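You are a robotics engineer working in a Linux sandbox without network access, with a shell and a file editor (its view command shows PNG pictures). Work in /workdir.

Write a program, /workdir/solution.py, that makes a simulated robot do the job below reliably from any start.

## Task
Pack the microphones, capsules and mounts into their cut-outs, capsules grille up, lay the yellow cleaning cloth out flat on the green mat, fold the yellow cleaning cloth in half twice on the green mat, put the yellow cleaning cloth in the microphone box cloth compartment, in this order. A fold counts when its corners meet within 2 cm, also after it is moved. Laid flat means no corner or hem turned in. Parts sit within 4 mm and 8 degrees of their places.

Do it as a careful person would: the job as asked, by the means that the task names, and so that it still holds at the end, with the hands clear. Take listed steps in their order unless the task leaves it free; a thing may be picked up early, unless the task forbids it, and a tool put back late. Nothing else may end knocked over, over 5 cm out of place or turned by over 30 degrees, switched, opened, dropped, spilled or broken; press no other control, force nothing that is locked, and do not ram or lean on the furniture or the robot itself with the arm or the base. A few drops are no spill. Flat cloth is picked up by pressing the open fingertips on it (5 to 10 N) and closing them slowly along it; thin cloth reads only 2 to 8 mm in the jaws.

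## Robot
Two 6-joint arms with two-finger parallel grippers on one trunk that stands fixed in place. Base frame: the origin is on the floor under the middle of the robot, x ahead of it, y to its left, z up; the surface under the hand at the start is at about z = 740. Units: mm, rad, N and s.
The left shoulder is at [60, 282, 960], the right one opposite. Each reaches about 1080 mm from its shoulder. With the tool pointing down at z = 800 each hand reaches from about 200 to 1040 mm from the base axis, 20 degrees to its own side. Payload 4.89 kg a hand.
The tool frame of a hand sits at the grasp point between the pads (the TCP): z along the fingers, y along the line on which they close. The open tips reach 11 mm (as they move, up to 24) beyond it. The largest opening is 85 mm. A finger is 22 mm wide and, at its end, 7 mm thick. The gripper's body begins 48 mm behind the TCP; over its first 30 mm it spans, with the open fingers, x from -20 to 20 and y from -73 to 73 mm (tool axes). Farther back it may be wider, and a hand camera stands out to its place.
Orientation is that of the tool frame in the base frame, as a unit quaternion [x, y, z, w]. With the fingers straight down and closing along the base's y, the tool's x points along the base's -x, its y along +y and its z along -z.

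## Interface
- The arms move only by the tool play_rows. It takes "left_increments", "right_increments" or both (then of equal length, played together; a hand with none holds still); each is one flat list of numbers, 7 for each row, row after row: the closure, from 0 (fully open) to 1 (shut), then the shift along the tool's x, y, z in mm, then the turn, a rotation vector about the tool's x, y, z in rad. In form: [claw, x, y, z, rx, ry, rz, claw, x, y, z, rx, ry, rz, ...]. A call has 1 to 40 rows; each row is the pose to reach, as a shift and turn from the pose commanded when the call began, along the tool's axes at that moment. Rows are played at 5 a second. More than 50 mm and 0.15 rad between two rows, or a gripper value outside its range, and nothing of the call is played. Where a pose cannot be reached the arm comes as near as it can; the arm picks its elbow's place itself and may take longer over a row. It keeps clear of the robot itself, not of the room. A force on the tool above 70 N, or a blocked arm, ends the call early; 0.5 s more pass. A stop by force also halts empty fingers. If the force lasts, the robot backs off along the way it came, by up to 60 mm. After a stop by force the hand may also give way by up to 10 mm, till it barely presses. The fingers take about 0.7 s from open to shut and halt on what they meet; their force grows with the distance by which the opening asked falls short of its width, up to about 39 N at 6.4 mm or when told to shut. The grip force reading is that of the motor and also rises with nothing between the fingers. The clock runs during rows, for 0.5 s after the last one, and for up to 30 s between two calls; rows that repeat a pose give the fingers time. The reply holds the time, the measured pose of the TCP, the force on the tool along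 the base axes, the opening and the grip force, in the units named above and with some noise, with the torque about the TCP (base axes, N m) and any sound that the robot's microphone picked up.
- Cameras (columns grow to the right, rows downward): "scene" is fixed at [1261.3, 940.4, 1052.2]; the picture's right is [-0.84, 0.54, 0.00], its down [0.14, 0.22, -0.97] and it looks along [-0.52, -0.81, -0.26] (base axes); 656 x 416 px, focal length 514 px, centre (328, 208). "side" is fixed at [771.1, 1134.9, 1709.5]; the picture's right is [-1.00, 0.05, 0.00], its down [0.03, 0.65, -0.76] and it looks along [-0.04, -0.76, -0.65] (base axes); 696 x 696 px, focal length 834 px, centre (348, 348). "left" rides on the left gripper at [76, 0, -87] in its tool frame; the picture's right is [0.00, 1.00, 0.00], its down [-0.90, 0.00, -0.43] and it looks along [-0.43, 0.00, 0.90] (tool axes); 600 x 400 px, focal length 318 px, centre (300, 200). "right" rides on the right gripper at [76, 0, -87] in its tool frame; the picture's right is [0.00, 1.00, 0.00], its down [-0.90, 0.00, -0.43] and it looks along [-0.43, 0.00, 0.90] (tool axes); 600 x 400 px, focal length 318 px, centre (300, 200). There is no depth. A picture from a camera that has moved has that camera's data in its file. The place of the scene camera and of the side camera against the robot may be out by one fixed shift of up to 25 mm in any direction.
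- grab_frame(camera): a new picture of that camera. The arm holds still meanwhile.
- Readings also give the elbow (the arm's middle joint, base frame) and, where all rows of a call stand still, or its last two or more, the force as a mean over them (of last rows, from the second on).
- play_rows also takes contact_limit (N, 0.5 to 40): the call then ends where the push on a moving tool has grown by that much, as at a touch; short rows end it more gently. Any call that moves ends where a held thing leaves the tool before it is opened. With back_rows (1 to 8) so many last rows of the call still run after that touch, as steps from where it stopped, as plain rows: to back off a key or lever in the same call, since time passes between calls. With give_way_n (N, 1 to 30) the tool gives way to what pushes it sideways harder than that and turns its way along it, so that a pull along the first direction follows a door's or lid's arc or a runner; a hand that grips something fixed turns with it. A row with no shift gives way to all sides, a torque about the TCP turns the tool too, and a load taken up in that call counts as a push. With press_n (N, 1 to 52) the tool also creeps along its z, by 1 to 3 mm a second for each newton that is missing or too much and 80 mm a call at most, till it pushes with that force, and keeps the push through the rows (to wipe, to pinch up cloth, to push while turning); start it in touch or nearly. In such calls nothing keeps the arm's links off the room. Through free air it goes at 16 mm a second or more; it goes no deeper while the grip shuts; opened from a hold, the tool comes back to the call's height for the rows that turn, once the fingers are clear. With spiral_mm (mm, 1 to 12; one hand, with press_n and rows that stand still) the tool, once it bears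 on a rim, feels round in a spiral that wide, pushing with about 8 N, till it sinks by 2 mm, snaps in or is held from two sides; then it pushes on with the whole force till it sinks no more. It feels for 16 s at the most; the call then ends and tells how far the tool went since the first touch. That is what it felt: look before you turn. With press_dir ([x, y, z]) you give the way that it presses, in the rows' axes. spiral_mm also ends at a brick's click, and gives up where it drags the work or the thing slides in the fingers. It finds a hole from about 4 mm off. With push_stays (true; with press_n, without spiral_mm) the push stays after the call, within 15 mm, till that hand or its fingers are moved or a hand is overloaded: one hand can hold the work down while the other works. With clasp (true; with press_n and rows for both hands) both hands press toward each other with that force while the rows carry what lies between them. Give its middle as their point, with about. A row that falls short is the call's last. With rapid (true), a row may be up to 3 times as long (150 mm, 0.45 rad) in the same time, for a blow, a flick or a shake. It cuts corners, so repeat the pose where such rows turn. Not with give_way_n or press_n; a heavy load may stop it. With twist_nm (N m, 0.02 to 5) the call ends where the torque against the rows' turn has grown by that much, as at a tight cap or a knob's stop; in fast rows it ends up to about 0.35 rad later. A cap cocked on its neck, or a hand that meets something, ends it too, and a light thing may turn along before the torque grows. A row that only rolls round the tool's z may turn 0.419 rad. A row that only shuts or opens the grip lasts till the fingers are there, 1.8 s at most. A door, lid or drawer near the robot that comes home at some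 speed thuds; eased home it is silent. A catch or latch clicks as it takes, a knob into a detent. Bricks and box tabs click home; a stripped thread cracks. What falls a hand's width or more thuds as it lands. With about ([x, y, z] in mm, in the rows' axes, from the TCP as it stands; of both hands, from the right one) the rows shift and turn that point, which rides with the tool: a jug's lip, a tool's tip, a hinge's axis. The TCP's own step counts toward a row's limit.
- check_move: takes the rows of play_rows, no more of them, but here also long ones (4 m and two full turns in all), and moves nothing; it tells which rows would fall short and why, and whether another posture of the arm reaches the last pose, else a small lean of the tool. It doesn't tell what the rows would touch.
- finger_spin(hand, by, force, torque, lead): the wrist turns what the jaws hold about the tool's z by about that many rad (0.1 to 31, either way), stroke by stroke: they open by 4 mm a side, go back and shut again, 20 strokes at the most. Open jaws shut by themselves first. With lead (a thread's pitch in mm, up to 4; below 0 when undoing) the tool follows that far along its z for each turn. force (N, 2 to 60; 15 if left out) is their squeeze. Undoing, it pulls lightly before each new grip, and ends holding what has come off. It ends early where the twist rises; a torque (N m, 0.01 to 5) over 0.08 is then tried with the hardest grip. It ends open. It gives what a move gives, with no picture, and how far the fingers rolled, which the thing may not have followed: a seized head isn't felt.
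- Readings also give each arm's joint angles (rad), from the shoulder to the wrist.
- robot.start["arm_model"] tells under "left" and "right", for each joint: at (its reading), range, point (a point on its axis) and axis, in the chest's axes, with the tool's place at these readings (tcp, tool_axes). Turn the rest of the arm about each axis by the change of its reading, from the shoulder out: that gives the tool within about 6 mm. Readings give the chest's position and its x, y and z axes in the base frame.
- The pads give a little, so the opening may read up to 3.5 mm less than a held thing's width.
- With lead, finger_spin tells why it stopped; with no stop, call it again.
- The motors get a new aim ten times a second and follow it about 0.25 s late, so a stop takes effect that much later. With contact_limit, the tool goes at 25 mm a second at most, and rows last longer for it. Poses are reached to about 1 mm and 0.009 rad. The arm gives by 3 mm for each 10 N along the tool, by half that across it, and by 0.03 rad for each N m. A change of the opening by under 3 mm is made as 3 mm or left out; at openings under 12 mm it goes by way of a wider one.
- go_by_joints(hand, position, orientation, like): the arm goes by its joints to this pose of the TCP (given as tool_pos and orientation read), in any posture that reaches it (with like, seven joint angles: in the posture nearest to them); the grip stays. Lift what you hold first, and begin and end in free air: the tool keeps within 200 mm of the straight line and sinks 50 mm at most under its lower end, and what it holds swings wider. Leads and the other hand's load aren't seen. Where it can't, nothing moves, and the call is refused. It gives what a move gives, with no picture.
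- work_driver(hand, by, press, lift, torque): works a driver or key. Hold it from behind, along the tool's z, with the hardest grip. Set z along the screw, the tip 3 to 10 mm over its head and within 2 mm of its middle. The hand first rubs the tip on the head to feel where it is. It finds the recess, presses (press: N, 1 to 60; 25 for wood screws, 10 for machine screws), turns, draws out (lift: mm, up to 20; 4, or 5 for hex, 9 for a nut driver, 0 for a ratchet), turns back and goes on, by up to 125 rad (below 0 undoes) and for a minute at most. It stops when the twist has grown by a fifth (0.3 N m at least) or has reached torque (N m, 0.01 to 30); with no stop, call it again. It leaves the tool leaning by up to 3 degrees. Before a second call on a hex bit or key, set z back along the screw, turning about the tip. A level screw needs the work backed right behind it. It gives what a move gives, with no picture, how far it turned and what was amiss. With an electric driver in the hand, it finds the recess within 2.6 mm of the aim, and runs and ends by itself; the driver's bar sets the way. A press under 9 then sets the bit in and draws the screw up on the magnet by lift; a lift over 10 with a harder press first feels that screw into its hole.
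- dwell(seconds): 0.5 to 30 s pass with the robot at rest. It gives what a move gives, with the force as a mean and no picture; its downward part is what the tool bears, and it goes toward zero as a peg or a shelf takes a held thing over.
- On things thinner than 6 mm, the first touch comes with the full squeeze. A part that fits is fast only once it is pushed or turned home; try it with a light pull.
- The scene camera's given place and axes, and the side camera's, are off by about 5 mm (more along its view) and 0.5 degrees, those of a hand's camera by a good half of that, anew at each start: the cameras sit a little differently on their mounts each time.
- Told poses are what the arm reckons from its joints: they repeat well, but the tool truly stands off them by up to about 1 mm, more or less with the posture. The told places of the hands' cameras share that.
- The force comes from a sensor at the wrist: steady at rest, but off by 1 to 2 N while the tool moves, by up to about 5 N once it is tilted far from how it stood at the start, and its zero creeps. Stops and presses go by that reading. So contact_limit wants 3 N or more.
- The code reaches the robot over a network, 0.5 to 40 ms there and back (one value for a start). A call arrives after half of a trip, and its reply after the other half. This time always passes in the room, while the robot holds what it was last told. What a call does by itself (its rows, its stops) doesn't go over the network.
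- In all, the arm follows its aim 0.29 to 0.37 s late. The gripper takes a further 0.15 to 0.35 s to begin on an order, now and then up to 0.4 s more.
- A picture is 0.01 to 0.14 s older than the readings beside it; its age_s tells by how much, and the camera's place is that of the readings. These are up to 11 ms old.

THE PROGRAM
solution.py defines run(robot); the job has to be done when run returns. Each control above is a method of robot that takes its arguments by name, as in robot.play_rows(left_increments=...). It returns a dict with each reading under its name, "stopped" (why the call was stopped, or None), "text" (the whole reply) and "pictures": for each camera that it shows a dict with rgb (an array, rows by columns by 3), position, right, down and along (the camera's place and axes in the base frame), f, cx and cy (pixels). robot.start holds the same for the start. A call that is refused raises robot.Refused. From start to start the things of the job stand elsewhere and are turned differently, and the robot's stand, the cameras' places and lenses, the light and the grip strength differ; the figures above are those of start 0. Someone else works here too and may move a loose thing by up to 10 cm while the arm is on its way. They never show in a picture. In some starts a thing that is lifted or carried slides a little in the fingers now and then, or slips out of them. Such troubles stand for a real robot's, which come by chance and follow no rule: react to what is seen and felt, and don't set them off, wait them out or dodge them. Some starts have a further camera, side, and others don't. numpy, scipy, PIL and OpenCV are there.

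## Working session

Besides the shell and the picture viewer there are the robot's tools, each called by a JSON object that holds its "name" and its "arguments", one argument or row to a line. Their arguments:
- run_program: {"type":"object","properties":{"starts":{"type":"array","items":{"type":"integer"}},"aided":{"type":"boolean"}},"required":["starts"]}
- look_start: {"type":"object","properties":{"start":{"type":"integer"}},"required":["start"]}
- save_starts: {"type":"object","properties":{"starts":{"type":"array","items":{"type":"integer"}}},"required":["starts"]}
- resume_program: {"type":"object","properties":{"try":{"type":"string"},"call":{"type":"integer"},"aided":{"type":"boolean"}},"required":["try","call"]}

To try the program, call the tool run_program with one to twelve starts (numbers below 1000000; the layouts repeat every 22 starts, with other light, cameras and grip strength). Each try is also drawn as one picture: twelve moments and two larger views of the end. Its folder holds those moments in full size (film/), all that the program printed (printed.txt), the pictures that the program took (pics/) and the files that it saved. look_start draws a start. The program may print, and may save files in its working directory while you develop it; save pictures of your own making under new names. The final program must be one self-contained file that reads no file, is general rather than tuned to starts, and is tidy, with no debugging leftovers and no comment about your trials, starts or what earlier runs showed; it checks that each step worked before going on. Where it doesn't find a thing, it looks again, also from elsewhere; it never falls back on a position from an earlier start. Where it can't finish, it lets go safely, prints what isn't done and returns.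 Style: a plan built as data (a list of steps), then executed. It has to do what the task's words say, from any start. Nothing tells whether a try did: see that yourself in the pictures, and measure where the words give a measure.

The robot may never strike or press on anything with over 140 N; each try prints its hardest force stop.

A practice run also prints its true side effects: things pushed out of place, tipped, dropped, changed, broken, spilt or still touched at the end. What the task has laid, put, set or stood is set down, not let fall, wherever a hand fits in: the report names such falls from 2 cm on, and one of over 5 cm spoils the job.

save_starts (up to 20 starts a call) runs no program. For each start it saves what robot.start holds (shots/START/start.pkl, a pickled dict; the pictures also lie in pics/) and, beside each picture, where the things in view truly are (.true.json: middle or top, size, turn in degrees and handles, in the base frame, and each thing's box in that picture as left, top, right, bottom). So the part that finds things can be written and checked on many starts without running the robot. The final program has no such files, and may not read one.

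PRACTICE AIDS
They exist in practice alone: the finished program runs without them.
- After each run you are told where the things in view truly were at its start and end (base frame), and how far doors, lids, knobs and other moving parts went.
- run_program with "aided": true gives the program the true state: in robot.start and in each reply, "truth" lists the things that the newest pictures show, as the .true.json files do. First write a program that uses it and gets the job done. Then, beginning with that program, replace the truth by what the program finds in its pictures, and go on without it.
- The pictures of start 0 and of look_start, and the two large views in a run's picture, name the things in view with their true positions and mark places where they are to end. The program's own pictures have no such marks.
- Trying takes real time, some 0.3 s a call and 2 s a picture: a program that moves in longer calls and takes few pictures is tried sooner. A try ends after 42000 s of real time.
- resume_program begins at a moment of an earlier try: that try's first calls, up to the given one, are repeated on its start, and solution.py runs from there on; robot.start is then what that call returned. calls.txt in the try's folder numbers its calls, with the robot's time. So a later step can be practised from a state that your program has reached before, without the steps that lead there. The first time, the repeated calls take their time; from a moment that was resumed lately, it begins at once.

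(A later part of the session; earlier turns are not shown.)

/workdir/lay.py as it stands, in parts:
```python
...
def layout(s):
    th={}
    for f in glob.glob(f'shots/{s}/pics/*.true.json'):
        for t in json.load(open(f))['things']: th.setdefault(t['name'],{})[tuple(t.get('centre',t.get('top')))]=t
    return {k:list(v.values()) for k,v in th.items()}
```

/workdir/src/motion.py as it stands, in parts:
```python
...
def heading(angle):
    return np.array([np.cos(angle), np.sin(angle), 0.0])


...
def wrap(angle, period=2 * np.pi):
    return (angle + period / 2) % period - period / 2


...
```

```bash
cd /workdir && cat src/kit.py && cat src/job.py && cat exp8.py
```

```text
# ---------------------------------------------------------------- the box and its parts

FLOOR, FOAM, RIM = 8.0, 18.0, 28.0            # heights over the table
BOX_HALF, INNER_HALF = (125.0, 170.0), (119.0, 164.0)
DIVIDER, COMPARTMENT = -40.5, 63.0            # along the box's y
CUT_OUTS = {                                  # x, y, and the yaw of the part's long side
    "microphone": [(-45.4, -78.5, 0.0), (-45.4, -128.5, 0.0)],
    "capsule": [(45.8, -78.5, 0.0), (45.8, -128.5, 0.0)],
    "mount": [(90.8, -73.5, np.pi / 2), (90.8, -133.5, np.pi / 2)],
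}
SIZES = {"microphone": (120.0, 20.0, 20.0), "capsule": (21.0, 21.0, 28.0), "mount": (32.0, 20.0, 33.0)}


def box_outline():
    points = rectangle((0, -103.4), (118.5, 60.1), 18, 12, (RIM, FOAM), "warm")
    points += rectangle((0, 62.8), (118.5, 100.8), 18, 12, (RIM, FLOOR), "warm")
    for x, y, _ in CUT_OUTS["microphone"]:
        points += rectangle((x, y), (61.0, 11.1), 3, 8, (FOAM, FOAM), "red")
    for x, y, _ in CUT_OUTS["capsule"]:
        points += circle((x, y), 10.8, (FOAM, FOAM), "red")
    for x, y, _ in CUT_OUTS["mount"]:
        points += rectangle((x, y), (10.4, 16.5), 3, 8, (FOAM, FOAM), "red")
    return np.array(points)


def find_box(picture, around, half):
    """Rough pose of the box from its blue, grey and wooden areas, or None."""
    scale = 5.0
    chart = Chart(picture, np.r_[around[:2], 0.0], half + 220.0, FOAM, scale)
    layers = [chart.shows(colour).astype(np.float32) for colour in ("blue", "grey", "wood")]
    grid = np.dstack(np.meshgrid(*[np.arange(-44, 45) * scale] * 2))
    best, pose = 0.45, None
    for yaw in np.radians(np.arange(0, 360, 4)):
        x, y = np.moveaxis(grid @ turn(UP * yaw)[:2, :2], 2, 0)
        inner = (abs(x) < INNER_HALF[0]) & (abs(y) < INNER_HALF[1])
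        around_it = (abs(x) < BOX_HALF[0] + 12) & (abs(y) < BOX_HALF[1] + 12) & ~inner
        bar = inner & (abs(y - DIVIDER) < 4)
        weights = [1.0 * (inner & (y > DIVIDER)) - 2.0 * around_it, 1.0 * (inner & (y < DIVIDER)) - 2.0 * around_it, 3.0 * bar]
        score = sum(cv2.matchTemplate(layer, weight.astype(np.float32), cv2.TM_CCORR)
                    for layer, weight in zip(layers, weights)) / inner.sum()
        _, top, _, cell = cv2.minMaxLoc(score)
        if top > best:
            best, pose = top, np.r_[chart.point(np.add(cell, 44))[:2], yaw]
    return pose


Part = namedtuple("Part", "kind pose level")


def top_outline(kind, level):
    """The edges of a part's top that show on any ground: grille, stud, or the two ends."""
    top = (level + SIZES[kind][2],) * 2
    if kind == "capsule":
        return np.array(circle((0, 0), 8.6, top, "red"))
    if kind == "mount":
        return np.array(circle((0, 0), 4.8, top, "less red"))
    return np.array(side((59.5, -3), (59.5, 3), 6, top, "less red") + side((-59.5, 3), (-59.5, -3), 6, top, "less red"))


def level_at(box, point):
    """Height over the table of what a part stands on at this point."""
    x, y, _ = within(box, point)
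    if abs(x) > BOX_HALF[0] or abs(y) > BOX_HALF[1]:
        return 0.0
    sunk = any(np.hypot(x - cut[0], y - cut[1]) < 6 for cuts in CUT_OUTS.values() for cut in cuts)
    return FLOOR if sunk or y > DIVIDER else FOAM


def peaks(score, least, apart):
    rows, columns = np.nonzero((score > least) & (score == ndimage.maximum_filter(score, apart)))
    return sorted(zip(columns, rows), key=lambda cell: -score[cell[::-1]])[:6]


def rings(light):
    """Cells round which the bright ring of a capsule shows."""
    x, y = np.meshgrid(*[np.arange(-14, 15)] * 2)
    radius, sector = np.hypot(x, y), np.floor(np.arctan2(y, x) * 4 / np.pi) % 8
    steps = []
    for index in range(8):
        bands = [(sector == index) & (abs(radius - middle) < 0.9) for middle in (9.6, 5.5, 13.0)]
        ring, inside, outside = (cv2.filter2D(light, -1, (band / band.sum()).astype(np.float32)) for band in bands)
        steps.append(ring - np.maximum(inside, outside))
    return peaks(np.sort(steps, axis=0)[1:4].mean(0), 0.3, 11)


def studs(light, chart, compartment):
    """Cells at which the stud of a mount shows: a bright spot that is brass, or sits on black amid the blue."""
    red, green, blue = np.moveaxis(cv2.blur(chart.hue, (3, 3)), 2, 0)
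    brass = (green - blue > 0.07 + 0.8 * (red - green)) & (green - blue > 0.13) & (red > green) & (light > 1.2)
    black = compartment & (abs(blue - red) < 0.07) & (light < 0.9)
    brassy, on_black, dark = (ndimage.uniform_filter(mask.astype(float), size)
                              for mask, size in ((brass, 15), (black, 31), ((light < 1.25) & chart.seen, 25)))
    glow = ndimage.gaussian_filter(np.minimum(light, 2.2) + brass, 3.0)
    return peaks(glow * ((brassy > 0.02) | (on_black > 0.15)) * (dark > 0.5), 1.4, 21)


def mount_pose(picture, middle, level, on_blue):
    """The pose round this stud at which the base's edges and the bright ends of the cross-bolt show best."""
    base = np.array(rectangle((0, 0), (15.8, 9.8), 2, 3, (level + 0.5, level + 13.5), "cool" if on_blue else "blue"))
    red = cv2.blur(picture["rgb"][..., 0].astype(np.float32), (5, 5))
    poses, edges, bolts = [np.r_[middle[:2], yaw] for yaw in np.arange(24) * np.pi / 24], [], []
    for pose in poses:
        points, pixels, _, _ = find_edges(picture, base, pose, 3)
        edges.append((np.linalg.norm(project(picture, placed(pose, points)) - pixels, axis=1) < 1.5).sum())
        bolts.append(sample(red, project(picture, placed(pose, [[[0, -8, level + 23], [0, 8, level + 23]]]))).min())
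    pose = poses[np.argmax(np.array(edges) + (4.0 if on_blue else 30.0) * np.array(bolts) / max(max(bolts), 1.0))]
    return fit_outline([picture], np.r_[top_outline("mount", level), base], pose, (3, 2))[0] if on_blue else pose


def find_parts(picture, box):
    """The parts that the picture shows standing, or for a microphone lying, in or beside the box."""
    chart = Chart(picture, box, 290.0, FLOOR + 24.0, 1.0)
    local = within(box, chart.points)
    inner = chart.seen & (abs(local[..., :2]) < INNER_HALF).all(2)
    if inner.sum() < 1000:
        return []
    light = (chart.rgb[..., 0] / np.median(chart.rgb[..., :2][inner]) * chart.seen).astype(np.float32)
    guesses = []
    metal = (light > 1.3) & (abs(chart.hue[..., 0] - chart.hue[..., 2] - 0.035) < 0.09)
    metal = ndimage.binary_opening(ndimage.binary_closing(metal, np.ones((4, 4))), np.ones((4, 4)))
    for blob in blobs(metal, 600):
        cell, size, degrees = cv2.minAreaRect(cv2.findNonZero(blob.astype(np.uint8)))
        if 100 < max(size) < 145 and min(size) < 32:
            guesses.append(("microphone", cell, box[2] + np.radians(degrees + 90 * (size[1] > size[0]))))
    guesses += [("capsule", cell, 0.0) for cell in rings(light)]
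    guesses += [("mount", cell, 0.0) for cell in studs(light, chart, inner & (local[..., 1] > DIVIDER + 10))]
    parts = []
    for kind, cell, yaw in guesses:
        pixel = project(picture, chart.point(cell))
        level = level_at(box, on_level(picture, pixel, TABLE + FLOOR + SIZES[kind][2]))
        middle = on_level(picture, pixel, TABLE + level + SIZES[kind][2] - 5.0 * (kind == "microphone"))
        if any(clearance(middle, part.pose, np.divide(SIZES[part.kind][:2], 2)) < 6 for part in parts):
            continue
        pose, share, _ = fit_outline([picture], top_outline(kind, level), np.r_[middle[:2], yaw], (5, 3, 2))
        if kind == "microphone":
            pose = np.r_[(middle + heading(yaw) * (heading(yaw) @ at(pose - middle, 0)))[:2], yaw]
        DEBUG.append((kind, pixel.astype(int).tolist(), float(round(share, 2))))
        if share > {"microphone": 0.45, "capsule": 0.8, "mount": 0.3}[kind]:
            if kind == "mount":
                pose = mount_pose(picture, pose, level, level == FLOOR and within(box, middle)[1] > DIVIDER)
            parts.append(Part(kind, pose, level))
    return parts


def clearance(points, pose, half):
    """Distance of the points from a rectangle, negative inside."""
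    excess = abs(within(pose, points)[..., :2]) - half
    return np.linalg.norm(np.maximum(excess, 0), axis=-1) + np.minimum(excess.max(-1), 0)
DEBUG = []


# ---------------------------------------------------------------- the job

GRIP_HEIGHT = {"microphone": 8.0, "capsule": 13.0, "mount": 15.5}     # fingertips over the part's underside
GRIP_WIDTH = {"microphone": 20.0, "capsule": 21.0, "mount": 12.0}
HOVER, CARRY = 78.0, 46.0                     # over the table: the open fingertips, a carried part
PROBES = [(0, 0), (1, 0), (-1, 0), (0, 1), (0, -1), (1, 1), (-1, -1), (1, -1), (-1, 1), (2, 0), (-2, 0), (0, 2), (0, -2)]


class Job:
    def __init__(self, robot):
        self.rig = Rig(robot)
        self.arms = self.rig.arms
        self.errors = {}
        self.box = None
        self.packed = set()
        self.outline = box_outline()

    # ------------------------------------------------------------ looking

    def rest_pose(self, hand):
        arm = self.arms[hand]
        return at(arm.base + [340.0, -0.1 * arm.base[1], 0.0], TABLE + 300), tool_down(0.0), FULL_OPEN

    def go(self, hand, tip, axes, opening=FULL_OPEN):
        """Through free air to this pose, while the other hand goes to rest."""
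        ways = {}
        for name, arm in self.arms.items():
            goal = (tip, axes, opening) if name == hand else self.rest_pose(name)
            if name != hand and np.linalg.norm(goal[0] - arm.tip) < 10:
                continue
            over = min(max(goal[0][2], arm.tip[2]), TABLE + 110)
            ways[name] = [(at(arm.tip, max(over, arm.tip[2])),), goal]
        self.must(self.rig.move(hold=2, **ways))
        self.arms[hand].sync(self.rig.reply)

    def must(self, stopped):
        if stopped:
            raise Halt(stopped)

    def picture(self, hand):
        picture = dict(self.rig.picture(hand), opening=self.arms[hand].opening)
        return remounted(picture, self.errors.get(hand, np.zeros(6)))

    def look(self, hand, target, height, yaw=None):
        """A picture from so high over the table, with the target in the middle of the free view."""
        arm = self.arms[hand]
        axes = tool_down(arm.bearing(at(target, 0)) if yaw is None else yaw, -0.1)
        for _ in range(4):
            ray = axes @ unit([-0.215, 0.0, 1.0])
            tip = at(target, TABLE) + ray * height / ray[2] - axes @ [76.0, 0.0, -87.0 - TIP]
            axes = arm.stretched(tip, axes)
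        self.go(hand, tip, axes)
        return self.picture(hand)

    def scan(self):
        """Pictures of the table from high up near the robot, one after the other."""
        for hand, yaw, lean in [("left", -0.4, 0.15), ("right", 0.3, 0.15), ("left", 0.4, 0.15),
                                ("right", -0.4, 0.15), ("left", -1.2, -0.2), ("left", 1.2, -0.2)]:
            self.go(hand, at(self.arms[hand].base * [1, 0.55, 1] + [440.0, 0, 0], TABLE + 430), tool_down(yaw, lean))
            yield self.picture(hand)

    def nearer_hand(self, point):
        return min(HANDS, key=lambda hand: np.linalg.norm((point[:2] - self.arms[hand].base[:2])) - 120 * (hand == "left"))

    def locate_box(self):
        for picture in self.scan():
            rough = find_box(picture, [650, 0], 600)
            if rough is None:
                continue
            near = self.look(self.nearer_hand(rough), rough, 400)
            rough = find_box(near, rough, 150)
            if rough is not None:
                self.box, share, _ = fit_outline([near], self.outline, rough, (8, 4, 2))
                log("box", self.box, share)
                if share > 0.6:
                    return near
        raise Halt("the box is not to be seen")

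    def calibrate(self, hand):
        """Finds how the hand's camera truly sits, from views of the box with the hand turned and shifted."""
        arm = self.arms[hand]
        for _ in range(3):
            spot = placed(self.box, [0, -70, HOVER])
            ahead = heading(arm.bearing(spot))
            while arm.posture(spot, tool_down(0.0))[0] > arm.LONGEST - 25:
                spot = spot - 10 * ahead
            aside, pictures = 80 * np.cross(UP, ahead), []
            for shift, yaw in [(0, -1.7), (aside + 60 * UP, 0), (0, 0), (60 * UP - aside, 0), (0, 1.7)]:
                self.go(hand, spot + shift, tool_down(angle_of(ahead) + yaw))
                pictures.append(self.picture(hand))
            box, share, error = fit_outline(pictures, self.outline, self.box, (14, 7, 3, 2), True)
            log("calib", hand, box[:2], np.degrees(box[2]).round(2), round(share, 2), error[:3], np.degrees(error[3:]).round(2).tolist())
            if share > 0.7:
                self.box, self.errors[hand] = box, error
                return
            self.locate_box()
        raise Halt("the views of the box do not agree")

    def track_box(self, picture):
        """Updates the box's pose; False if the picture does not show it where it was."""
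        box, share, _ = fit_outline([picture], self.outline, self.box, (5, 3, 2))
        log("track", (box - self.box)[:2], np.degrees(box[2] - self.box[2]).round(2), round(share, 2))
        if share > 0.4:
            self.box = box
        return share > 0.4

    def inspect(self, attempt=0):
        """A picture of the whole box; each further attempt looks from elsewhere."""
        hand = min(self.errors, key=lambda name: np.linalg.norm(self.arms[name].base[:2] - self.box[:2]))
        bearing = self.arms[hand].bearing(at(self.box, 0))
        yaw = bearing + wrap(self.box[2] - bearing, np.pi) + (0.0, 1.2, -1.2)[attempt % 3]
        picture = self.look(hand, self.box, 340 + 60 * (attempt % 2), yaw)
        if not self.track_box(picture):
            self.locate_box()
            picture = self.look(hand, self.box, 340, yaw)
            self.track_box(picture)
        return picture

    # ------------------------------------------------------------ packing

    def plan_grasp(self, part, goal, others):
        """Hand, tool yaw at the part, tool yaw at the goal, and lean."""
        if part.kind == "capsule":
            yaws = np.radians(np.arange(0, 360, 15))
            pairs = [(yaw, yaw + more) for yaw in yaws for more in (0.0, 0.5, -0.5, 1.0, -1.0)]
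        else:
            pairs = [(part.pose[2] + first, goal[2] + second) for first in (0, np.pi) for second in (0, np.pi)]
        best, least = None, np.inf
        for hand, arm in self.arms.items():
            tips = at(part.pose, TABLE + 16), at(goal, TABLE + 16)
            for yaws in pairs:
                for lean in sorted(np.arange(-0.5, 0.51, 0.05), key=abs):
                    if all(arm.reaches(tip + UP * rise, tool_down(yaw, lean), 6.0)
                           for tip, yaw in zip(tips, yaws) for rise in (0, 60)):
                        rolls = [arm.posture(tip, tool_down(yaw, lean))[1] for tip, yaw in zip(tips, yaws)]
                        cost = (6 * abs(lean) + 0.5 * abs(rolls[1] - rolls[0]) + 0.1 * np.abs(rolls).sum()
                                + 0.8 * (hand not in self.errors) + 0.1 * (hand == "right")
                                + 0.5 * max(0.0, 8.0 - self.finger_room(part, yaws[0], others)))
                        if cost < least:
                            best, least = (hand, *yaws, lean), cost
                        break
        if best is None:
            raise Halt(f"the {part.kind} is out of reach")
        return best

    def finger_room(self, part, yaw, others):
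        """The gap that is left beside the fingers when they touch the part."""
        width = GRIP_WIDTH[part.kind] / 2 + 7.0
        corners = placed(np.r_[part.pose[:2], yaw], [(x, y, 0) for x in (-11, 0, 11) for y in (-width, width)])
        gaps = [clearance(corners, other.pose, np.divide(SIZES[other.kind][:2], 2)).min() for other in others]
        if part.level + GRIP_HEIGHT[part.kind] < RIM + 2:
            x, y, _ = within(self.box, corners).T
            walls = abs(clearance(corners, self.box, np.add(INNER_HALF, 3))) - 3
            gaps += [walls.min(), np.where(abs(x) < INNER_HALF[0], abs(y - DIVIDER) - 3, np.inf).min()]
        return min(gaps, default=np.inf)

    def cut_out(self, kind, index):
        x, y, yaw = CUT_OUTS[kind][index]
        return np.r_[placed(self.box, [x, y, 0])[:2], self.box[2] + yaw]

    def seated(self, picture, kind, index):
        """Whether the picture shows the part's top just where it is when the part sits in this cut-out."""
        goal = self.cut_out(kind, index)
        pose, share, _ = fit_outline([picture], top_outline(kind, FLOOR), goal, (4, 3, 2))
        marks = {"microphone": [(x, 0) for x in range(-40, 41, 10)], "mount": [(0, 0), (2, 0), (-2, 0)],
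                 "capsule": [9.6 * heading(angle)[:2] for angle in np.arange(12) * np.pi / 6]}[kind]
        top = placed(pose, [[(*mark, FLOOR + SIZES[kind][2]) for mark in marks]])
        foam = placed(self.box, [[(x, -103.5, FOAM) for x in range(-100, 101, 10)]])
        red = picture["rgb"][..., 0].astype(np.float32)
        pixels = project(picture, foam)
        glow = np.median(sample(red, project(picture, top))) / np.median(sample(red, pixels)[in_sight(picture, pixels)])
        log("seated?", kind, index, (pose - goal)[:2], round(share, 2), round(glow, 2))
        return np.linalg.norm((pose - goal)[:2]) < 2.5 and share > 0.55 and glow > 1.2

    def pack(self, kind, index):
        for attempt in range(8):
            parts = find_parts(self.inspect(attempt), self.box)
            goal = self.cut_out(kind, index)
            packed = [self.cut_out(kind, other) for name, other in self.packed if name == kind]
            loose = [part for part in parts if part.kind == kind
                     and all(np.linalg.norm(part.pose[:2] - pose[:2]) > 8 for pose in packed)]
            if not loose:
                continue
            part = min(loose, key=lambda part: np.linalg.norm(part.pose[:2] - goal[:2]))
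            if self.transfer(part, index, [other for other in parts if other is not part]):
                self.packed.add((kind, index))
                return
        raise Halt(f"the {kind} did not go into its cut-out")

    def transfer(self, part, index, others):
        """One try at bringing the part into its cut-out; tells whether it sits there."""
        kind, rig = part.kind, self.rig
        for _ in range(3):
            hand, yaw, last_yaw, lean = self.plan_grasp(part, self.cut_out(kind, index), others)
            if hand not in self.errors:
                self.calibrate(hand)
            arm, planned = self.arms[hand], part
            self.go(hand, at(part.pose, TABLE + HOVER + part.level - FLOOR), tool_down(yaw, lean))
            picture = self.picture(hand)
            if not self.track_box(picture):
                return False
            if np.linalg.norm(part.pose[:2] - self.cut_out(kind, index)[:2]) < 6 and self.seated(picture, kind, index):
                return True
            near = [seen for seen in find_parts(picture, self.box)
                    if seen.kind == kind and np.linalg.norm(seen.pose[:2] - part.pose[:2]) < 15]
            if not near:
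                return False
            part = near[0]
            twist = 0.0 if kind == "capsule" else wrap(part.pose[2] - planned.pose[2], np.pi)
            if abs(twist) < 0.15:
                break
        last_yaw -= self.box[2]
        grip = GRIP_HEIGHT[kind] + 11 * abs(np.sin(lean))
        spare = np.clip(2 * self.finger_room(part, yaw + twist, others) - 4, 6, 16)
        tip, axes = at(part.pose, TABLE + part.level + grip), tool_down(yaw + twist, lean)
        log("grasp", kind, hand, np.degrees([yaw, twist, lean]), spare, within(self.box, tip))
        self.must(rig.move(step=8, hold=1, **{hand: [(at(tip, TABLE + part.level + 40), axes, GRIP_WIDTH[kind] + spare)]}))
        arm.sync(rig.reply)
        stopped = rig.move(hold=1, options={"contact_limit": 5}, **{hand: [(tip, axes)]})
        if not stopped:
            rig.move(**{hand: [(None, None, 0.0)]})
            arm.sync(rig.reply)
        if stopped or abs(rig.read(hand, "opening") - GRIP_WIDTH[kind]) > 4:
            self.let_go(hand, GRIP_WIDTH[kind] + spare)
            return False
        ahead = heading(yaw + twist) @ at(arm.tip - at(part.pose, 0), 0)
        grip = arm.tip[2] - TABLE - part.level
        goal = at(self.cut_out(kind, index), TABLE + CARRY + grip)
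        last_axes = tool_down(last_yaw + self.box[2], lean)
        stopped = rig.move(step=22, hold=2, **{hand: [(at(arm.tip, goal[2]),), (goal, last_axes)]})
        if rig.read(hand, "opening") < GRIP_WIDTH[kind] - 5:
            log("lost it")
            self.let_go(hand, 30.0)
            return False
        if not stopped and self.track_box(self.picture(hand)):
            goal = at(self.cut_out(kind, index), TABLE + FLOOR + grip) + ahead * heading(last_yaw + self.box[2])
            if self.insert(hand, goal, tool_down(last_yaw + self.box[2], lean), max(0.0, FOAM - FLOOR + 0.5 - GRIP_HEIGHT[kind])):
                self.let_go(hand, GRIP_WIDTH[kind] + 9)
                self.go(hand, at(goal, TABLE + HOVER), arm.axes)
                picture = self.picture(hand)
                return self.track_box(picture) and self.seated(picture, kind, index)
        log("put back")
        self.must(rig.move(step=22, **{hand: [(at(arm.tip, TABLE + CARRY + grip),), (at(tip, TABLE + CARRY + grip), axes)]}))
        rig.move(step=3, options={"contact_limit": 4}, **{hand: [(tip,)]})
        self.let_go(hand, GRIP_WIDTH[kind] + spare)
        return False

    def insert(self, hand, tip, axes, shy):
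        """Lowers the held part into its cut-out, feeling round for it; tells whether it went in."""
        arm, depth = self.arms[hand], FOAM - FLOOR
        if self.rig.move(step=10, hold=2, options={"contact_limit": 5}, **{hand: [(tip + UP * (depth + 4), axes)]}):
            log("early touch", arm.tip - tip)
        else:
            arm.sync(self.rig.reply)
        for x, y in PROBES:
            goal = tip + 0.9 * (x * unit(at(axes[:, 0], 0)) + y * axes[:, 1])
            if x or y:
                self.rig.move(hold=1, **{hand: [(arm.tip + UP * 2.5,), (at(goal, arm.tip[2] + 2.5), axes)]})
            self.rig.move(step=1.2, options={"contact_limit": 3.5},
                          **{hand: [(at(goal, arm.tip[2] - 0.5), axes), (goal + UP * shy,)]})
            log("probe", x, y, np.array(self.rig.read(hand, "tool_pos")) + TIP * axes[:, 2] - tip, self.rig.read(hand, "ft_torque"))
            if arm.tip[2] - tip[2] < depth - 3.5:
                return True
        return False

    def let_go(self, hand, opening):
        arm = self.arms[hand]
        self.rig.move(**{hand: [(None, None, opening)]})
        self.rig.move(step=15, **{hand: [(at(arm.tip, max(arm.tip[2], TABLE + 55)),)]})

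def main(robot):
    job=Job(robot)
    job.locate_box(); job.calibrate(job.nearer_hand(job.box))
    for kind in ('microphone','mount','capsule'):
        for k in (1,0): job.pack(kind,k)
    p=job.look(next(iter(job.errors)),placed(job.box,[0,-100,0]),230)
    job.track_box(p)
    print([int(job.seated(p,kind,k)) for kind in CUT_OUTS for k in (0,1)])
def run(robot):
    try: main(DevRobot(robot))
    except Exception as e:
        import traceback; log(traceback.format_exc()); print('EXC',repr(e)[:100])
```

```bash
cd /workdir && cat exphead.py; echo -------; cat exp6.py; echo ------; cat dv.py; echo -----; cat fake.py; echo ----; cat lastpics.py; cat mont.py; ls; ls runs | tail -30
```

```text
TABLE=740.
SIDE=295.
def view_pose(arm,target,height,yaw,lean=-0.1):
    axes=tool_down(yaw,lean)
    for _ in range(4):
        ray=axes@unit([-0.215,0,1.])
        cam=at(target,TABLE)-ray*height/-ray[2]
        tip=cam-axes@np.array([76.,0,-87-TIP])
        axes=arm.stretched(tip,axes)
    return tip,axes,FULL_OPEN
def pinch_pose(arm,xy,closing,z=TABLE+2,also=()):
    best=None
    for dev in np.arange(0,1.6,0.1):
        for s in (1,-1):
            for side in (1,-1):
                yaw=closing+s*dev+side*np.pi/2
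                lean=arm.upright([at(xy,z),at(xy,z+60),*also],yaw,0.56)
                if lean is None: continue
                cost=dev+abs(lean)*0.7+0.12*abs(arm.posture(at(xy,z),tool_down(yaw,lean))[1])
                if best is None or cost<best[0]: best=(cost,yaw,lean)
    if best is None: raise Halt('out of reach %s %s'%(arm.name,xy))
    _,yaw,lean=best
    return at(xy,z+11*abs(np.sin(lean))-0.6),tool_down(yaw,lean),yaw,lean

def pinch(rig,spots,w=24,force=8,n=4,slide=0.):
    rig.move(**{h:[(t+UP*80,a,w),(t+UP*14,a,w),(t+UP*3,a,w)] for h,(t,a,*_) in spots.items()},hold=0)
    rows={}
    for h,(t,a,*_) in spots.items():
        t=t+UP*3
        rows[h]=[(t,a,w)]*4+[(t+a[:,0]*slide*(k+1),a,o) for k,o in enumerate(np.linspace(w,0,n+1)[1:])]
    rig.play(rows,press_n=force)
    rig.move(**{h:[(rig.arms[h].tip+UP*25,)] for h in spots},step=13,hold=1)
    for h in spots: rig.arms[h].sync(rig.reply)
def sweep(rig,outs,w=14,far=40,dz=0):
    rows={}
    for h,out in outs.items():
        a=rig.arms[h]; t=a.tip
        r=[(t,a.axes,w)]*3+[(t+out*k*far/5+UP*dz,a.axes,w) for k in range(1,6)]
        r+=[(t+out*(far+5)+UP*k,a.axes,w) for k in (10,40,80)]
        rows[h]=r
    rig.play(rows)
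def setup(robot):
    global L,R,c0,U,V,au,av,M,uv,corners,look,rig,Rhome
    rig=Rig(robot); L,R=rig.arms['left'],rig.arms['right']
    if not robot.thing('green mat'): rig.picture('side')
    m=robot.thing('green mat')[0]; c0=np.array(m['top']); a=np.radians(m['yaw']); U=-heading(a); V=heading(a+np.pi/2); au,av=angle_of(U),angle_of(V)
    M=lambda u,v,z=0: c0+U*u+V*v+UP*z
    uv=lambda p: np.array([(p-c0)@U,(p-c0)@V])
    corners=lambda: np.array(robot.thing('yellow cleaning cloth')[0]['own_corners'])
    Rhome=(np.array([570,-260,980.]),tool_down(0),85)
    def look(t,height=450,yaw=None):
        rig.move(left=[view_pose(L,t,height,av if yaw is None else yaw)],right=[Rhome]); rig.picture('left')
def low(arm,p,z): return at(p,TABLE+z+11*np.hypot(*arm.stretched(at(p,TABLE+z),arm.axes)[:2,2]))
-------
def run(robot):
    robot=DevRobot(robot); setup(robot)
    c=corners(); nf,ff=c[0],c[3]
    e=unit((ff-nf)*[1,1,0]); n=np.cross(e,UP)
    sp={'right':pinch_pose(R,nf+e*12+n*6,angle_of(n)),'left':pinch_pose(L,ff-e*12+n*10,angle_of(n))}
    pinch(rig,sp)
    rig.picture('left'); rig.picture('right')
    ur,ul=-135,115
    AR=tool_down(au); AL=tool_down(au)
    rig.move(right=[(R.tip+UP*120+V*60,),(M(ur,-170,335),AR)],left=[(L.tip+UP*120+V*60,),(M(ul,-170,335),AL)],step=40)
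    rig.move(right=[(M(ur-25,-170,335),)],left=[(M(ul+25,-170,335),)],step=5,options={'contact_limit':3})
    rig.picture('left'); rig.picture('right')
    W=np.linalg.norm(L.tip-R.tip)-4; log('W',W); ur,ul=-10-W/2,-10+W/2
    path=[(-150,280),(-85,200),(45,75),(100,25),(120,14)]
    rig.move(right=[(M(ur,*q),) for q in path]+[(low(R,M(ur,125),3),)],left=[(M(ul,*q),) for q in path]+[(low(L,M(ul,125),3),)],step=35)
    rig.picture('left'); rig.picture('right')
    sweep(rig,{'left':V,'right':V})
    rig.picture('left'); rig.picture('right')
    look(M(-10,-10))
------
import glob,pickle,os,sys
for f in ('motion','vision','kit'): exec(open(f'/workdir/src/{f}.py').read())
from mont import mont
np.set_printoptions(precision=1, suppress=True, linewidth=200)
def load(f):
    d=pickle.load(open(f,'rb'))
    if 'png' in d: d['rgb']=cv2.imdecode(d['png'],1)
    return d
def tr(d,name): return [x for x in (d.get('truth') or []) if x['name']==name]
-----
"""Offline dry run with a kinematic fake robot whose pictures are warped from a real one: catches crashes and row limit violations."""
import sys,pickle,numpy as np,json,glob,os,runpy,cv2
from scipy.spatial.transform import Rotation as Rot
from lay import layout
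import dv
class Refused(Exception): pass
class Fake:
    Refused=Refused
    def __init__(s,n,src,z):
        s.start=pickle.load(open(f'/workdir/shots/{n}/start.pkl','rb')); s.T=[t for v in layout(n).values() for t in v]; s.start['truth']=s.T; s.cur=dict(s.start); s.t=0; s.src=dv.load(src); s.z=z
    def play_rows(s,**kw):
        r=dict(s.cur); r['pictures']={}
        for h in('left','right'):
            if h+'_increments' not in kw: continue
            a=np.array(kw[h+'_increments']).reshape(-1,7); assert len(a)<=40
            p=np.array(r[h+'_tool_pos']); R=Rot.from_quat(r[h+'_orientation'])
            z=np.vstack([np.zeros(7),a])
            assert np.linalg.norm(np.diff(z[:,1:4],axis=0),axis=1).max()<=50*(3 if kw.get('rapid') else 1),'step'
            q=Rot.from_rotvec(z[:,4:]); assert (q[:-1].inv()*q[1:]).magnitude().max()<=.15,'turn'
            r[h+'_tool_pos']=(p+R.apply(a[-1,1:4])).round(2).tolist(); r[h+'_orientation']=list((R*q[-1]).as_quat()); r[h+'_opening']=round(max(float(os.environ.get('W',16.5)),85*(1-a[-1,0])),1)
        s.t+=len(a)/5+.5; r['time']=round(s.t,1); s.cur=r; return r
    def grab_frame(s,camera):
        p=dict(s.start['pictures'][camera])
        if camera in('left','right'):
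            A=Rot.from_quat(s.cur[camera+'_orientation']).as_matrix()
            p.update(position=s.cur[camera+'_tool_pos']+A@[76,0,-87],right=A[:,1],down=A@dv.unit([-.9,0,-.43]),along=A@dv.unit([-.43,0,.9]))
            p['rgb']=dv.sample(s.src['rgb'],dv.project(s.src,dv.on_level(p,np.dstack(np.meshgrid(np.arange(600),np.arange(400))),s.z)))
        return {'pictures':{camera:p},'truth':s.T,'stopped':None}
if __name__=='__main__':
    f=Fake(int(sys.argv[1]),sys.argv[2],float(sys.argv[3])); os.makedirs('/tmp/f',exist_ok=True)
    os.chdir('/tmp/f'); runpy.run_path('/workdir/solution.py')['run'](f); print('ok',f.t)
----
from dv import *
r=sorted(glob.glob('runs/*'))[-1] if sys.argv[1]=='-' else glob.glob('runs/%s*'%sys.argv[1])[0]
fs=sorted(glob.glob(r+'/p[0-9]*.pkl'))
if len(sys.argv)>4: fs=eval('fs[%s]'%sys.argv[4])
mont([load(f)['rgb'] for f in fs],'v/a.jpg',int(sys.argv[2]),int(sys.argv[3]),[os.path.basename(f)[:-4] for f in fs]); print(r)
import sys
from PIL import Image, ImageDraw
def mont(files,out,cols,w,labels=None):
    ims=[Image.open(f).convert('RGB') if isinstance(f,str) else Image.fromarray(f) for f in files]
    ims=[i.resize((w,int(i.height*w/i.width)),Image.LANCZOS) for i in ims]
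    h=max(i.height for i in ims)
    rows=(len(ims)+cols-1)//cols
    M=Image.new('RGB',(cols*w,rows*h))
    for k,i in enumerate(ims):
        d=ImageDraw.Draw(i); 
        lab=labels[k] if labels else (files[k][-40:] if isinstance(files[k],str) else str(k))
        d.rectangle((0,0,6*len(lab)+4,12),fill=(0,0,0)); d.text((2,0),lab,fill=(255,255,0))
        M.paste(i,((k%cols)*w,(k//cols)*h))
    M.save(out)
if __name__=='__main__':
    mont(sys.argv[4:],sys.argv[1],int(sys.argv[2]),int(sys.argv[3]))
dv.py
exp1.py
exp2.py
exp3.py
exp4.py
exp5.py
exp6.py
exp7.py
exp8.py
exphead.py
fake.py
lastpics.py
lay.py
mk.sh
mont.py
pics
reach.py
runs
shots
show.py
solution.py
src
start0
t1.py
t2.py
t3.py
t4.py
tools_summary.py
v
004_start0
005_start0
006_start1
006_start13
006_start4
006_start7
007_start0
007_start13
007_start2
007_start20
007_start7
007_start9
008_start13
009_start0
010_start0
010_start10
010_start14
010_start15
010_start20
010_start7
011_start10
011_start23
011_start25
011_start27
011_start30
011_start33
011_start35
011_start38
011_start41
011_start42
```

View /workdir/start0/pics/000_side.png

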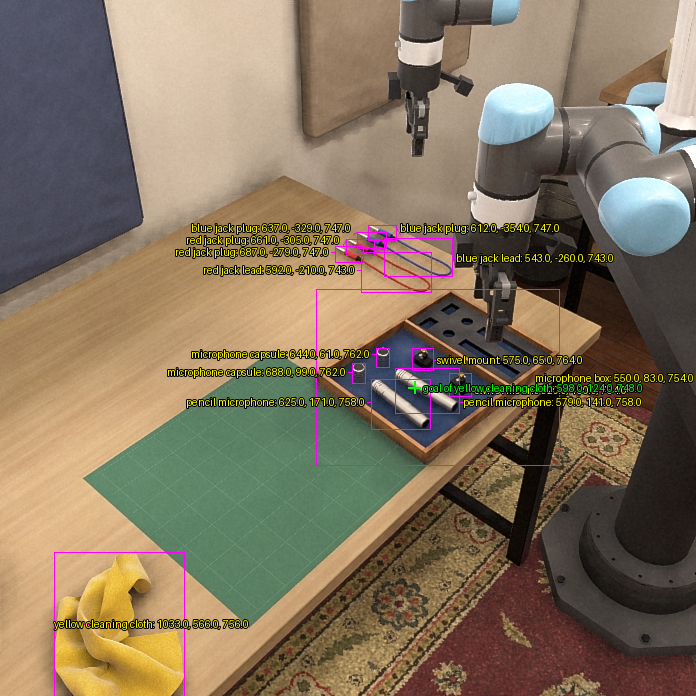

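View /workdir/start0/pics/000_scene.png

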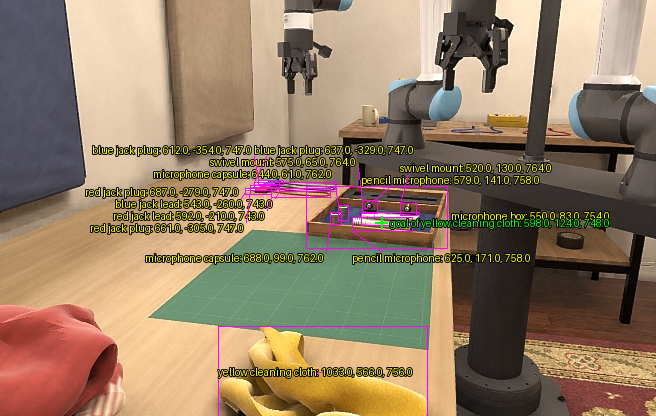

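```bash
cd /workdir && cat lay.py && cat > t5.py <<'E'
from dv import *
from lay import layout
for s in range(22):
    L=layout(s)
    m=L['green mat'][0] if 'green mat' in L else None
    if m is None: print(s,'no mat',list(L)); continue
    c0=np.array(m['top']); a=np.radians(m['yaw']); U=-heading(a); V=heading(a+np.pi/2)
    uv=lambda p: np.array([(np.array(p)[:2]-c0[:2])@U[:2],(np.array(p)[:2]-c0[:2])@V[:2]]).round().astype(int).tolist()
    b=L['microphone box'][0]
    c=L.get('yellow cleaning cloth',[{}])[0]
    bp=b.get('middle',b.get('top'))
    print(s,c0[:2].round(),m['yaw'],'box',uv(bp),round(wrap(b['yaw']-m['yaw']-180,360)),'cloth',[uv(p) for p in c.get('own_corners',[])],'L',uv([60,420]),'R',uv([60,-420]))
print(L.keys()); print(b); print(c)
E
python t5.py
```

```text
import json,glob,pickle
import numpy as np
def layout(s):
    th={}
    for f in glob.glob(f'shots/{s}/pics/*.true.json'):
        for t in json.load(open(f))['things']: th.setdefault(t['name'],{})[tuple(t.get('centre',t.get('top')))]=t
    return {k:list(v.values()) for k,v in th.items()}Traceback (most recent call last):
  File "/workdir/t5.py", line 12, in <module>
    print(s,c0[:2].round(),m['yaw'],'box',uv(bp),round(wrap(b['yaw']-m['yaw']-180,360)),'cloth',[uv(p) for p in c.get('own_corners',[])],'L',uv([60,420]),'R',uv([60,-420]))
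                                          ~~^^^^
  File "/workdir/t5.py", line 8, in <lambda>
    uv=lambda p: np.array([(np.array(p)[:2]-c0[:2])@U[:2],(np.array(p)[:2]-c0[:2])@V[:2]]).round().astype(int).tolist()
                            ~~~~~~~~~~~^^^^
IndexError: too many indices for array: array is 0-dimensional, but 1 were indexed
```

```bash
cd /workdir && sed -i "s/b.get('middle',b.get('top'))/b.get('centre',b.get('top'))/" t5.py && python t5.py
```

```text
0 [845. 279.] -135.0 box [-347, -70] -94 cloth [[232, 10], [332, -39], [447, -115], [266, -122]] L [-455, -655] R [-1049, -61]
1 [845. 350.] -135.0 box [-291, 122] -169 cloth [[220, 23], [304, -28], [421, -100], [225, -72]] L [-506, -605] R [-1100, -11]
2 [845. 350.] -135.0 box [-228, 86] -157 cloth [[202, 10], [273, -45], [381, -127], [224, -64]] L [-506, -605] R [-1100, -11]
3 [845. 350.] -135.0 box [-278, 151] -172 cloth [[172, 86], [254, 37], [380, -28], [200, 6]] L [-506, -605] R [-1100, -11]
4 [845. 279.] -135.0 box [-262, 24] 172 cloth [[213, 57], [296, 6], [411, -46], [223, -55]] L [-455, -655] R [-1049, -61]
5 [845. 279.] -135.0 box [-266, 117] 113 cloth [[244, 4], [315, -57], [424, -151], [262, -14]] L [-455, -655] R [-1049, -61]
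6 [845. 279.] -135.0 box [-212, -24] -10 cloth [[260, 16], [328, -49], [433, -153], [252, -35]] L [-455, -655] R [-1049, -61]
7 [845. 279.] -135.0 box [-225, -6] 121 cloth [[170, 4], [257, -42], [352, -147], [179, -67]] L [-455, -655] R [-1049, -61]
8 [845. 279.] -135.0 box [-291, 117] -168 cloth [[216, 11], [311, -30], [427, -112], [245, -82]] L [-455, -655] R [-1049, -61]
9 [845. 350.] -135.0 box [-275, 86] -129 cloth [[203, 53], [284, -7], [409, -83], [211, -15]] L [-506, -605] R [-1100, -11]
10 [880. 314.] -135.0 box [-235, 116] -38 cloth [[243, 4], [327, -54], [437, -171], [243, -76]] L [-505, -655] R [-1099, -61]
11 [845. 350.] -135.0 box [-257, 112] 47 cloth [[204, 21], [275, -37], [383, -98], [228, -44]] L [-506, -605] R [-1100, -11]
12 [845. 350.] -135.0 box [-269, 29] -125 cloth [[204, -10], [276, -73], [391, -146], [232, -72]] L [-506, -605] R [-1100, -11]
13 [845. 350.] -135.0 box [-335, 91] 3 cloth [[178, 24], [261, -33], [372, -120], [202, -54]] L [-506, -605] R [-1100, -11]
14 [845. 279.] -135.0 box [-242, 21] 119 cloth [[233, 8], [316, -46], [432, -134], [247, -17]] L [-455, -655] R [-1049, -61]
15 [400. 195.] -90.0 box [-278, 93] -27 cloth [[205, 51], [284, 1], [409, -41], [219, -41]] L [225, -340] R [-615, -340]
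16 [845. 279.] -135.0 box [-276, 61] -3 cloth [[205, 33], [284, -20], [413, -116], [221, -10]] L [-455, -655] R [-1049, -61]
17 [845. 279.] -135.0 box [-206, -76] -95 cloth [[267, -25], [338, -81], [445, -167], [292, -111]] L [-455, -655] R [-1049, -61]
18 [845. 350.] -135.0 box [-341, 144] 178 cloth [[180, 28], [272, -22], [366, -129], [204, -38]] L [-506, -605] R [-1100, -11]
19 [845. 350.] -135.0 box [-267, 83] 67 cloth [[214, -6], [297, -65], [382, -144], [233, -33]] L [-506, -605] R [-1100, -11]
20 [845. 208.] -135.0 box [-317, 103] -9 cloth [[177, 36], [253, -23], [375, -99], [188, -42]] L [-405, -705] R [-999, -111]
21 [845. 279.] -135.0 box [-262, 62] 147 cloth [[234, 19], [297, -31], [429, -84], [243, -81]] L [-455, -655] R [-1049, -61]
dict_keys(['microphone box', 'pencil microphone', 'microphone capsule', 'swivel mount', 'yellow cleaning cloth', 'green mat', 'microphone box cloth compartment', 'blue jack plug', 'red jack plug', 'blue jack lead', 'red jack lead'])
{'name': 'microphone box', 'centre': [704.0, 50.0, 754.0], 'size': [250.0, 340.0, 28.0], 'yaw': -168.0, 'tilt': 0, 'foot_top_z': [740.0, 768.0], 'box': [0, 39, 274, 307]}
{'name': 'yellow cleaning cloth', 'centre': [1043.0, 539.0, 758.0], 'corners': [[1020.0, 658.0, 748.0], [957.0, 575.0, 759.0], [1024.0, 431.0, 741.0], [1117.0, 551.0, 758.0]], 'top_z': 793.0, 'own_corners': [[1024.0, 431.0, 741.0], [1033.0, 511.0, 741.0], [1089.0, 642.0, 741.0], [959.0, 508.0, 741.0]], 'lies_open': 0.27, 'box': [397, 357, 476, 400]}
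```

```bash
cd /workdir && cat runs/009_start0/log.txt | cut -c1-220 && python lastpics.py 009 3 500
```

```text
  #1 t=125.1 n=16 l [836.3, 440.2, 769.2] F[0.1, -0.5, 0.7] o24.0 g0.1 r [703.5, 230.8, 767.1] F[-0.1, -0.2, 0.3] o23.5 g0.0
  #2 t=133.2 n=8 l [837.2, 440.3, 766.1] F[1.2, 0.7, 6.4] o1.5 g38.2 r [704.1, 230.9, 765.0] F[-0.5, 0.8, 7.5] o0.0 g31.0
  #3 t=134.4 n=3 l [836.5, 439.9, 787.0] F[0.3, 0.4, -0.9] o1.5 g38.7 r [704.0, 230.4, 784.9] F[0.1, 0.3, -0.3] o0.0 g31.3
  #4 pic p001 left [[700, 223, 741], [831, 124, 742], [1030, 336, 747], [842, 451, 778]] 0.77 778.0
  #5 pic p002 right [[700, 223, 741], [831, 124, 742], [1030, 336, 747], [842, 451, 778]] 0.77 778.0
  #6 t=137.3 n=11 l [805.0, 481.1, 1098.5] F[0.3, -0.7, -0.5] o1.5 g39.1 r [626.6, 298.6, 1097.5] F[0.1, 0.0, -0.1] o0.0 g31.3
  #7 t=138.9 n=5 l [823.0, 498.5, 1098.5] F[0.1, -0.2, -0.4] o1.5 g38.9 r [608.7, 280.5, 1097.8] F[0.3, 0.1, 0.2] o0.0 g31.0
  #8 pic p003 left [[838, 520, 816], [822, 412, 744], [794, 599, 829], [831, 507, 1089]] 0.2 1089.0
  #9 pic p004 right [[837, 520, 816], [822, 412, 744], [793, 598, 829], [831, 507, 1089]] 0.2 1089.0
W 296.0000000000001
  #10 t=142.9 n=16 l [1024.2, 288.7, 769.3] F[0.0, 0.0, 0.2] o1.5 g39.3 r [817.2, 73.1, 768.5] F[-0.2, -0.2, 0.4] o0.0 g31.5
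  #11 pic p005 left [[888, 481, 760], [848, 391, 742], [821, 446, 769], [1035, 298, 762]] 0.33 774.0
  #12 pic p006 right [[888, 481, 760], [848, 391, 742], [821, 446, 769], [1035, 297, 762]] 0.33 774.0
  #13 t=145.3 n=11 l [1035.6, 276.3, 769.3] F[-0.8, 0.4, 0.0] o14.5 g0.1 r [834.6, 55.8, 768.8] F[-0.3, 0.3, 0.0] o14.0 g0.1
  #14 pic p007 left [[888, 480, 760], [849, 390, 742], [822, 442, 769], [1051, 281, 750]] 0.33 774.0
  #15 pic p008 right [[888, 480, 760], [849, 390, 742], [822, 442, 769], [1051, 281, 750]] 0.33 774.0
  #16 t=148.4 n=12 l [842.1, 267.3, 1095.1] F[0.1, 0.6, -0.7] o85.2 g0.0 r [569.9, -260.5, 1004.0] F[0.5, 0.1, -0.4] o85.2 g0.1
  #17 pic p009 left [[888, 481, 760], [849, 391, 742], [822, 444, 769], [1047, 287, 755]] 0.33 774.0
runs/009_start0
```

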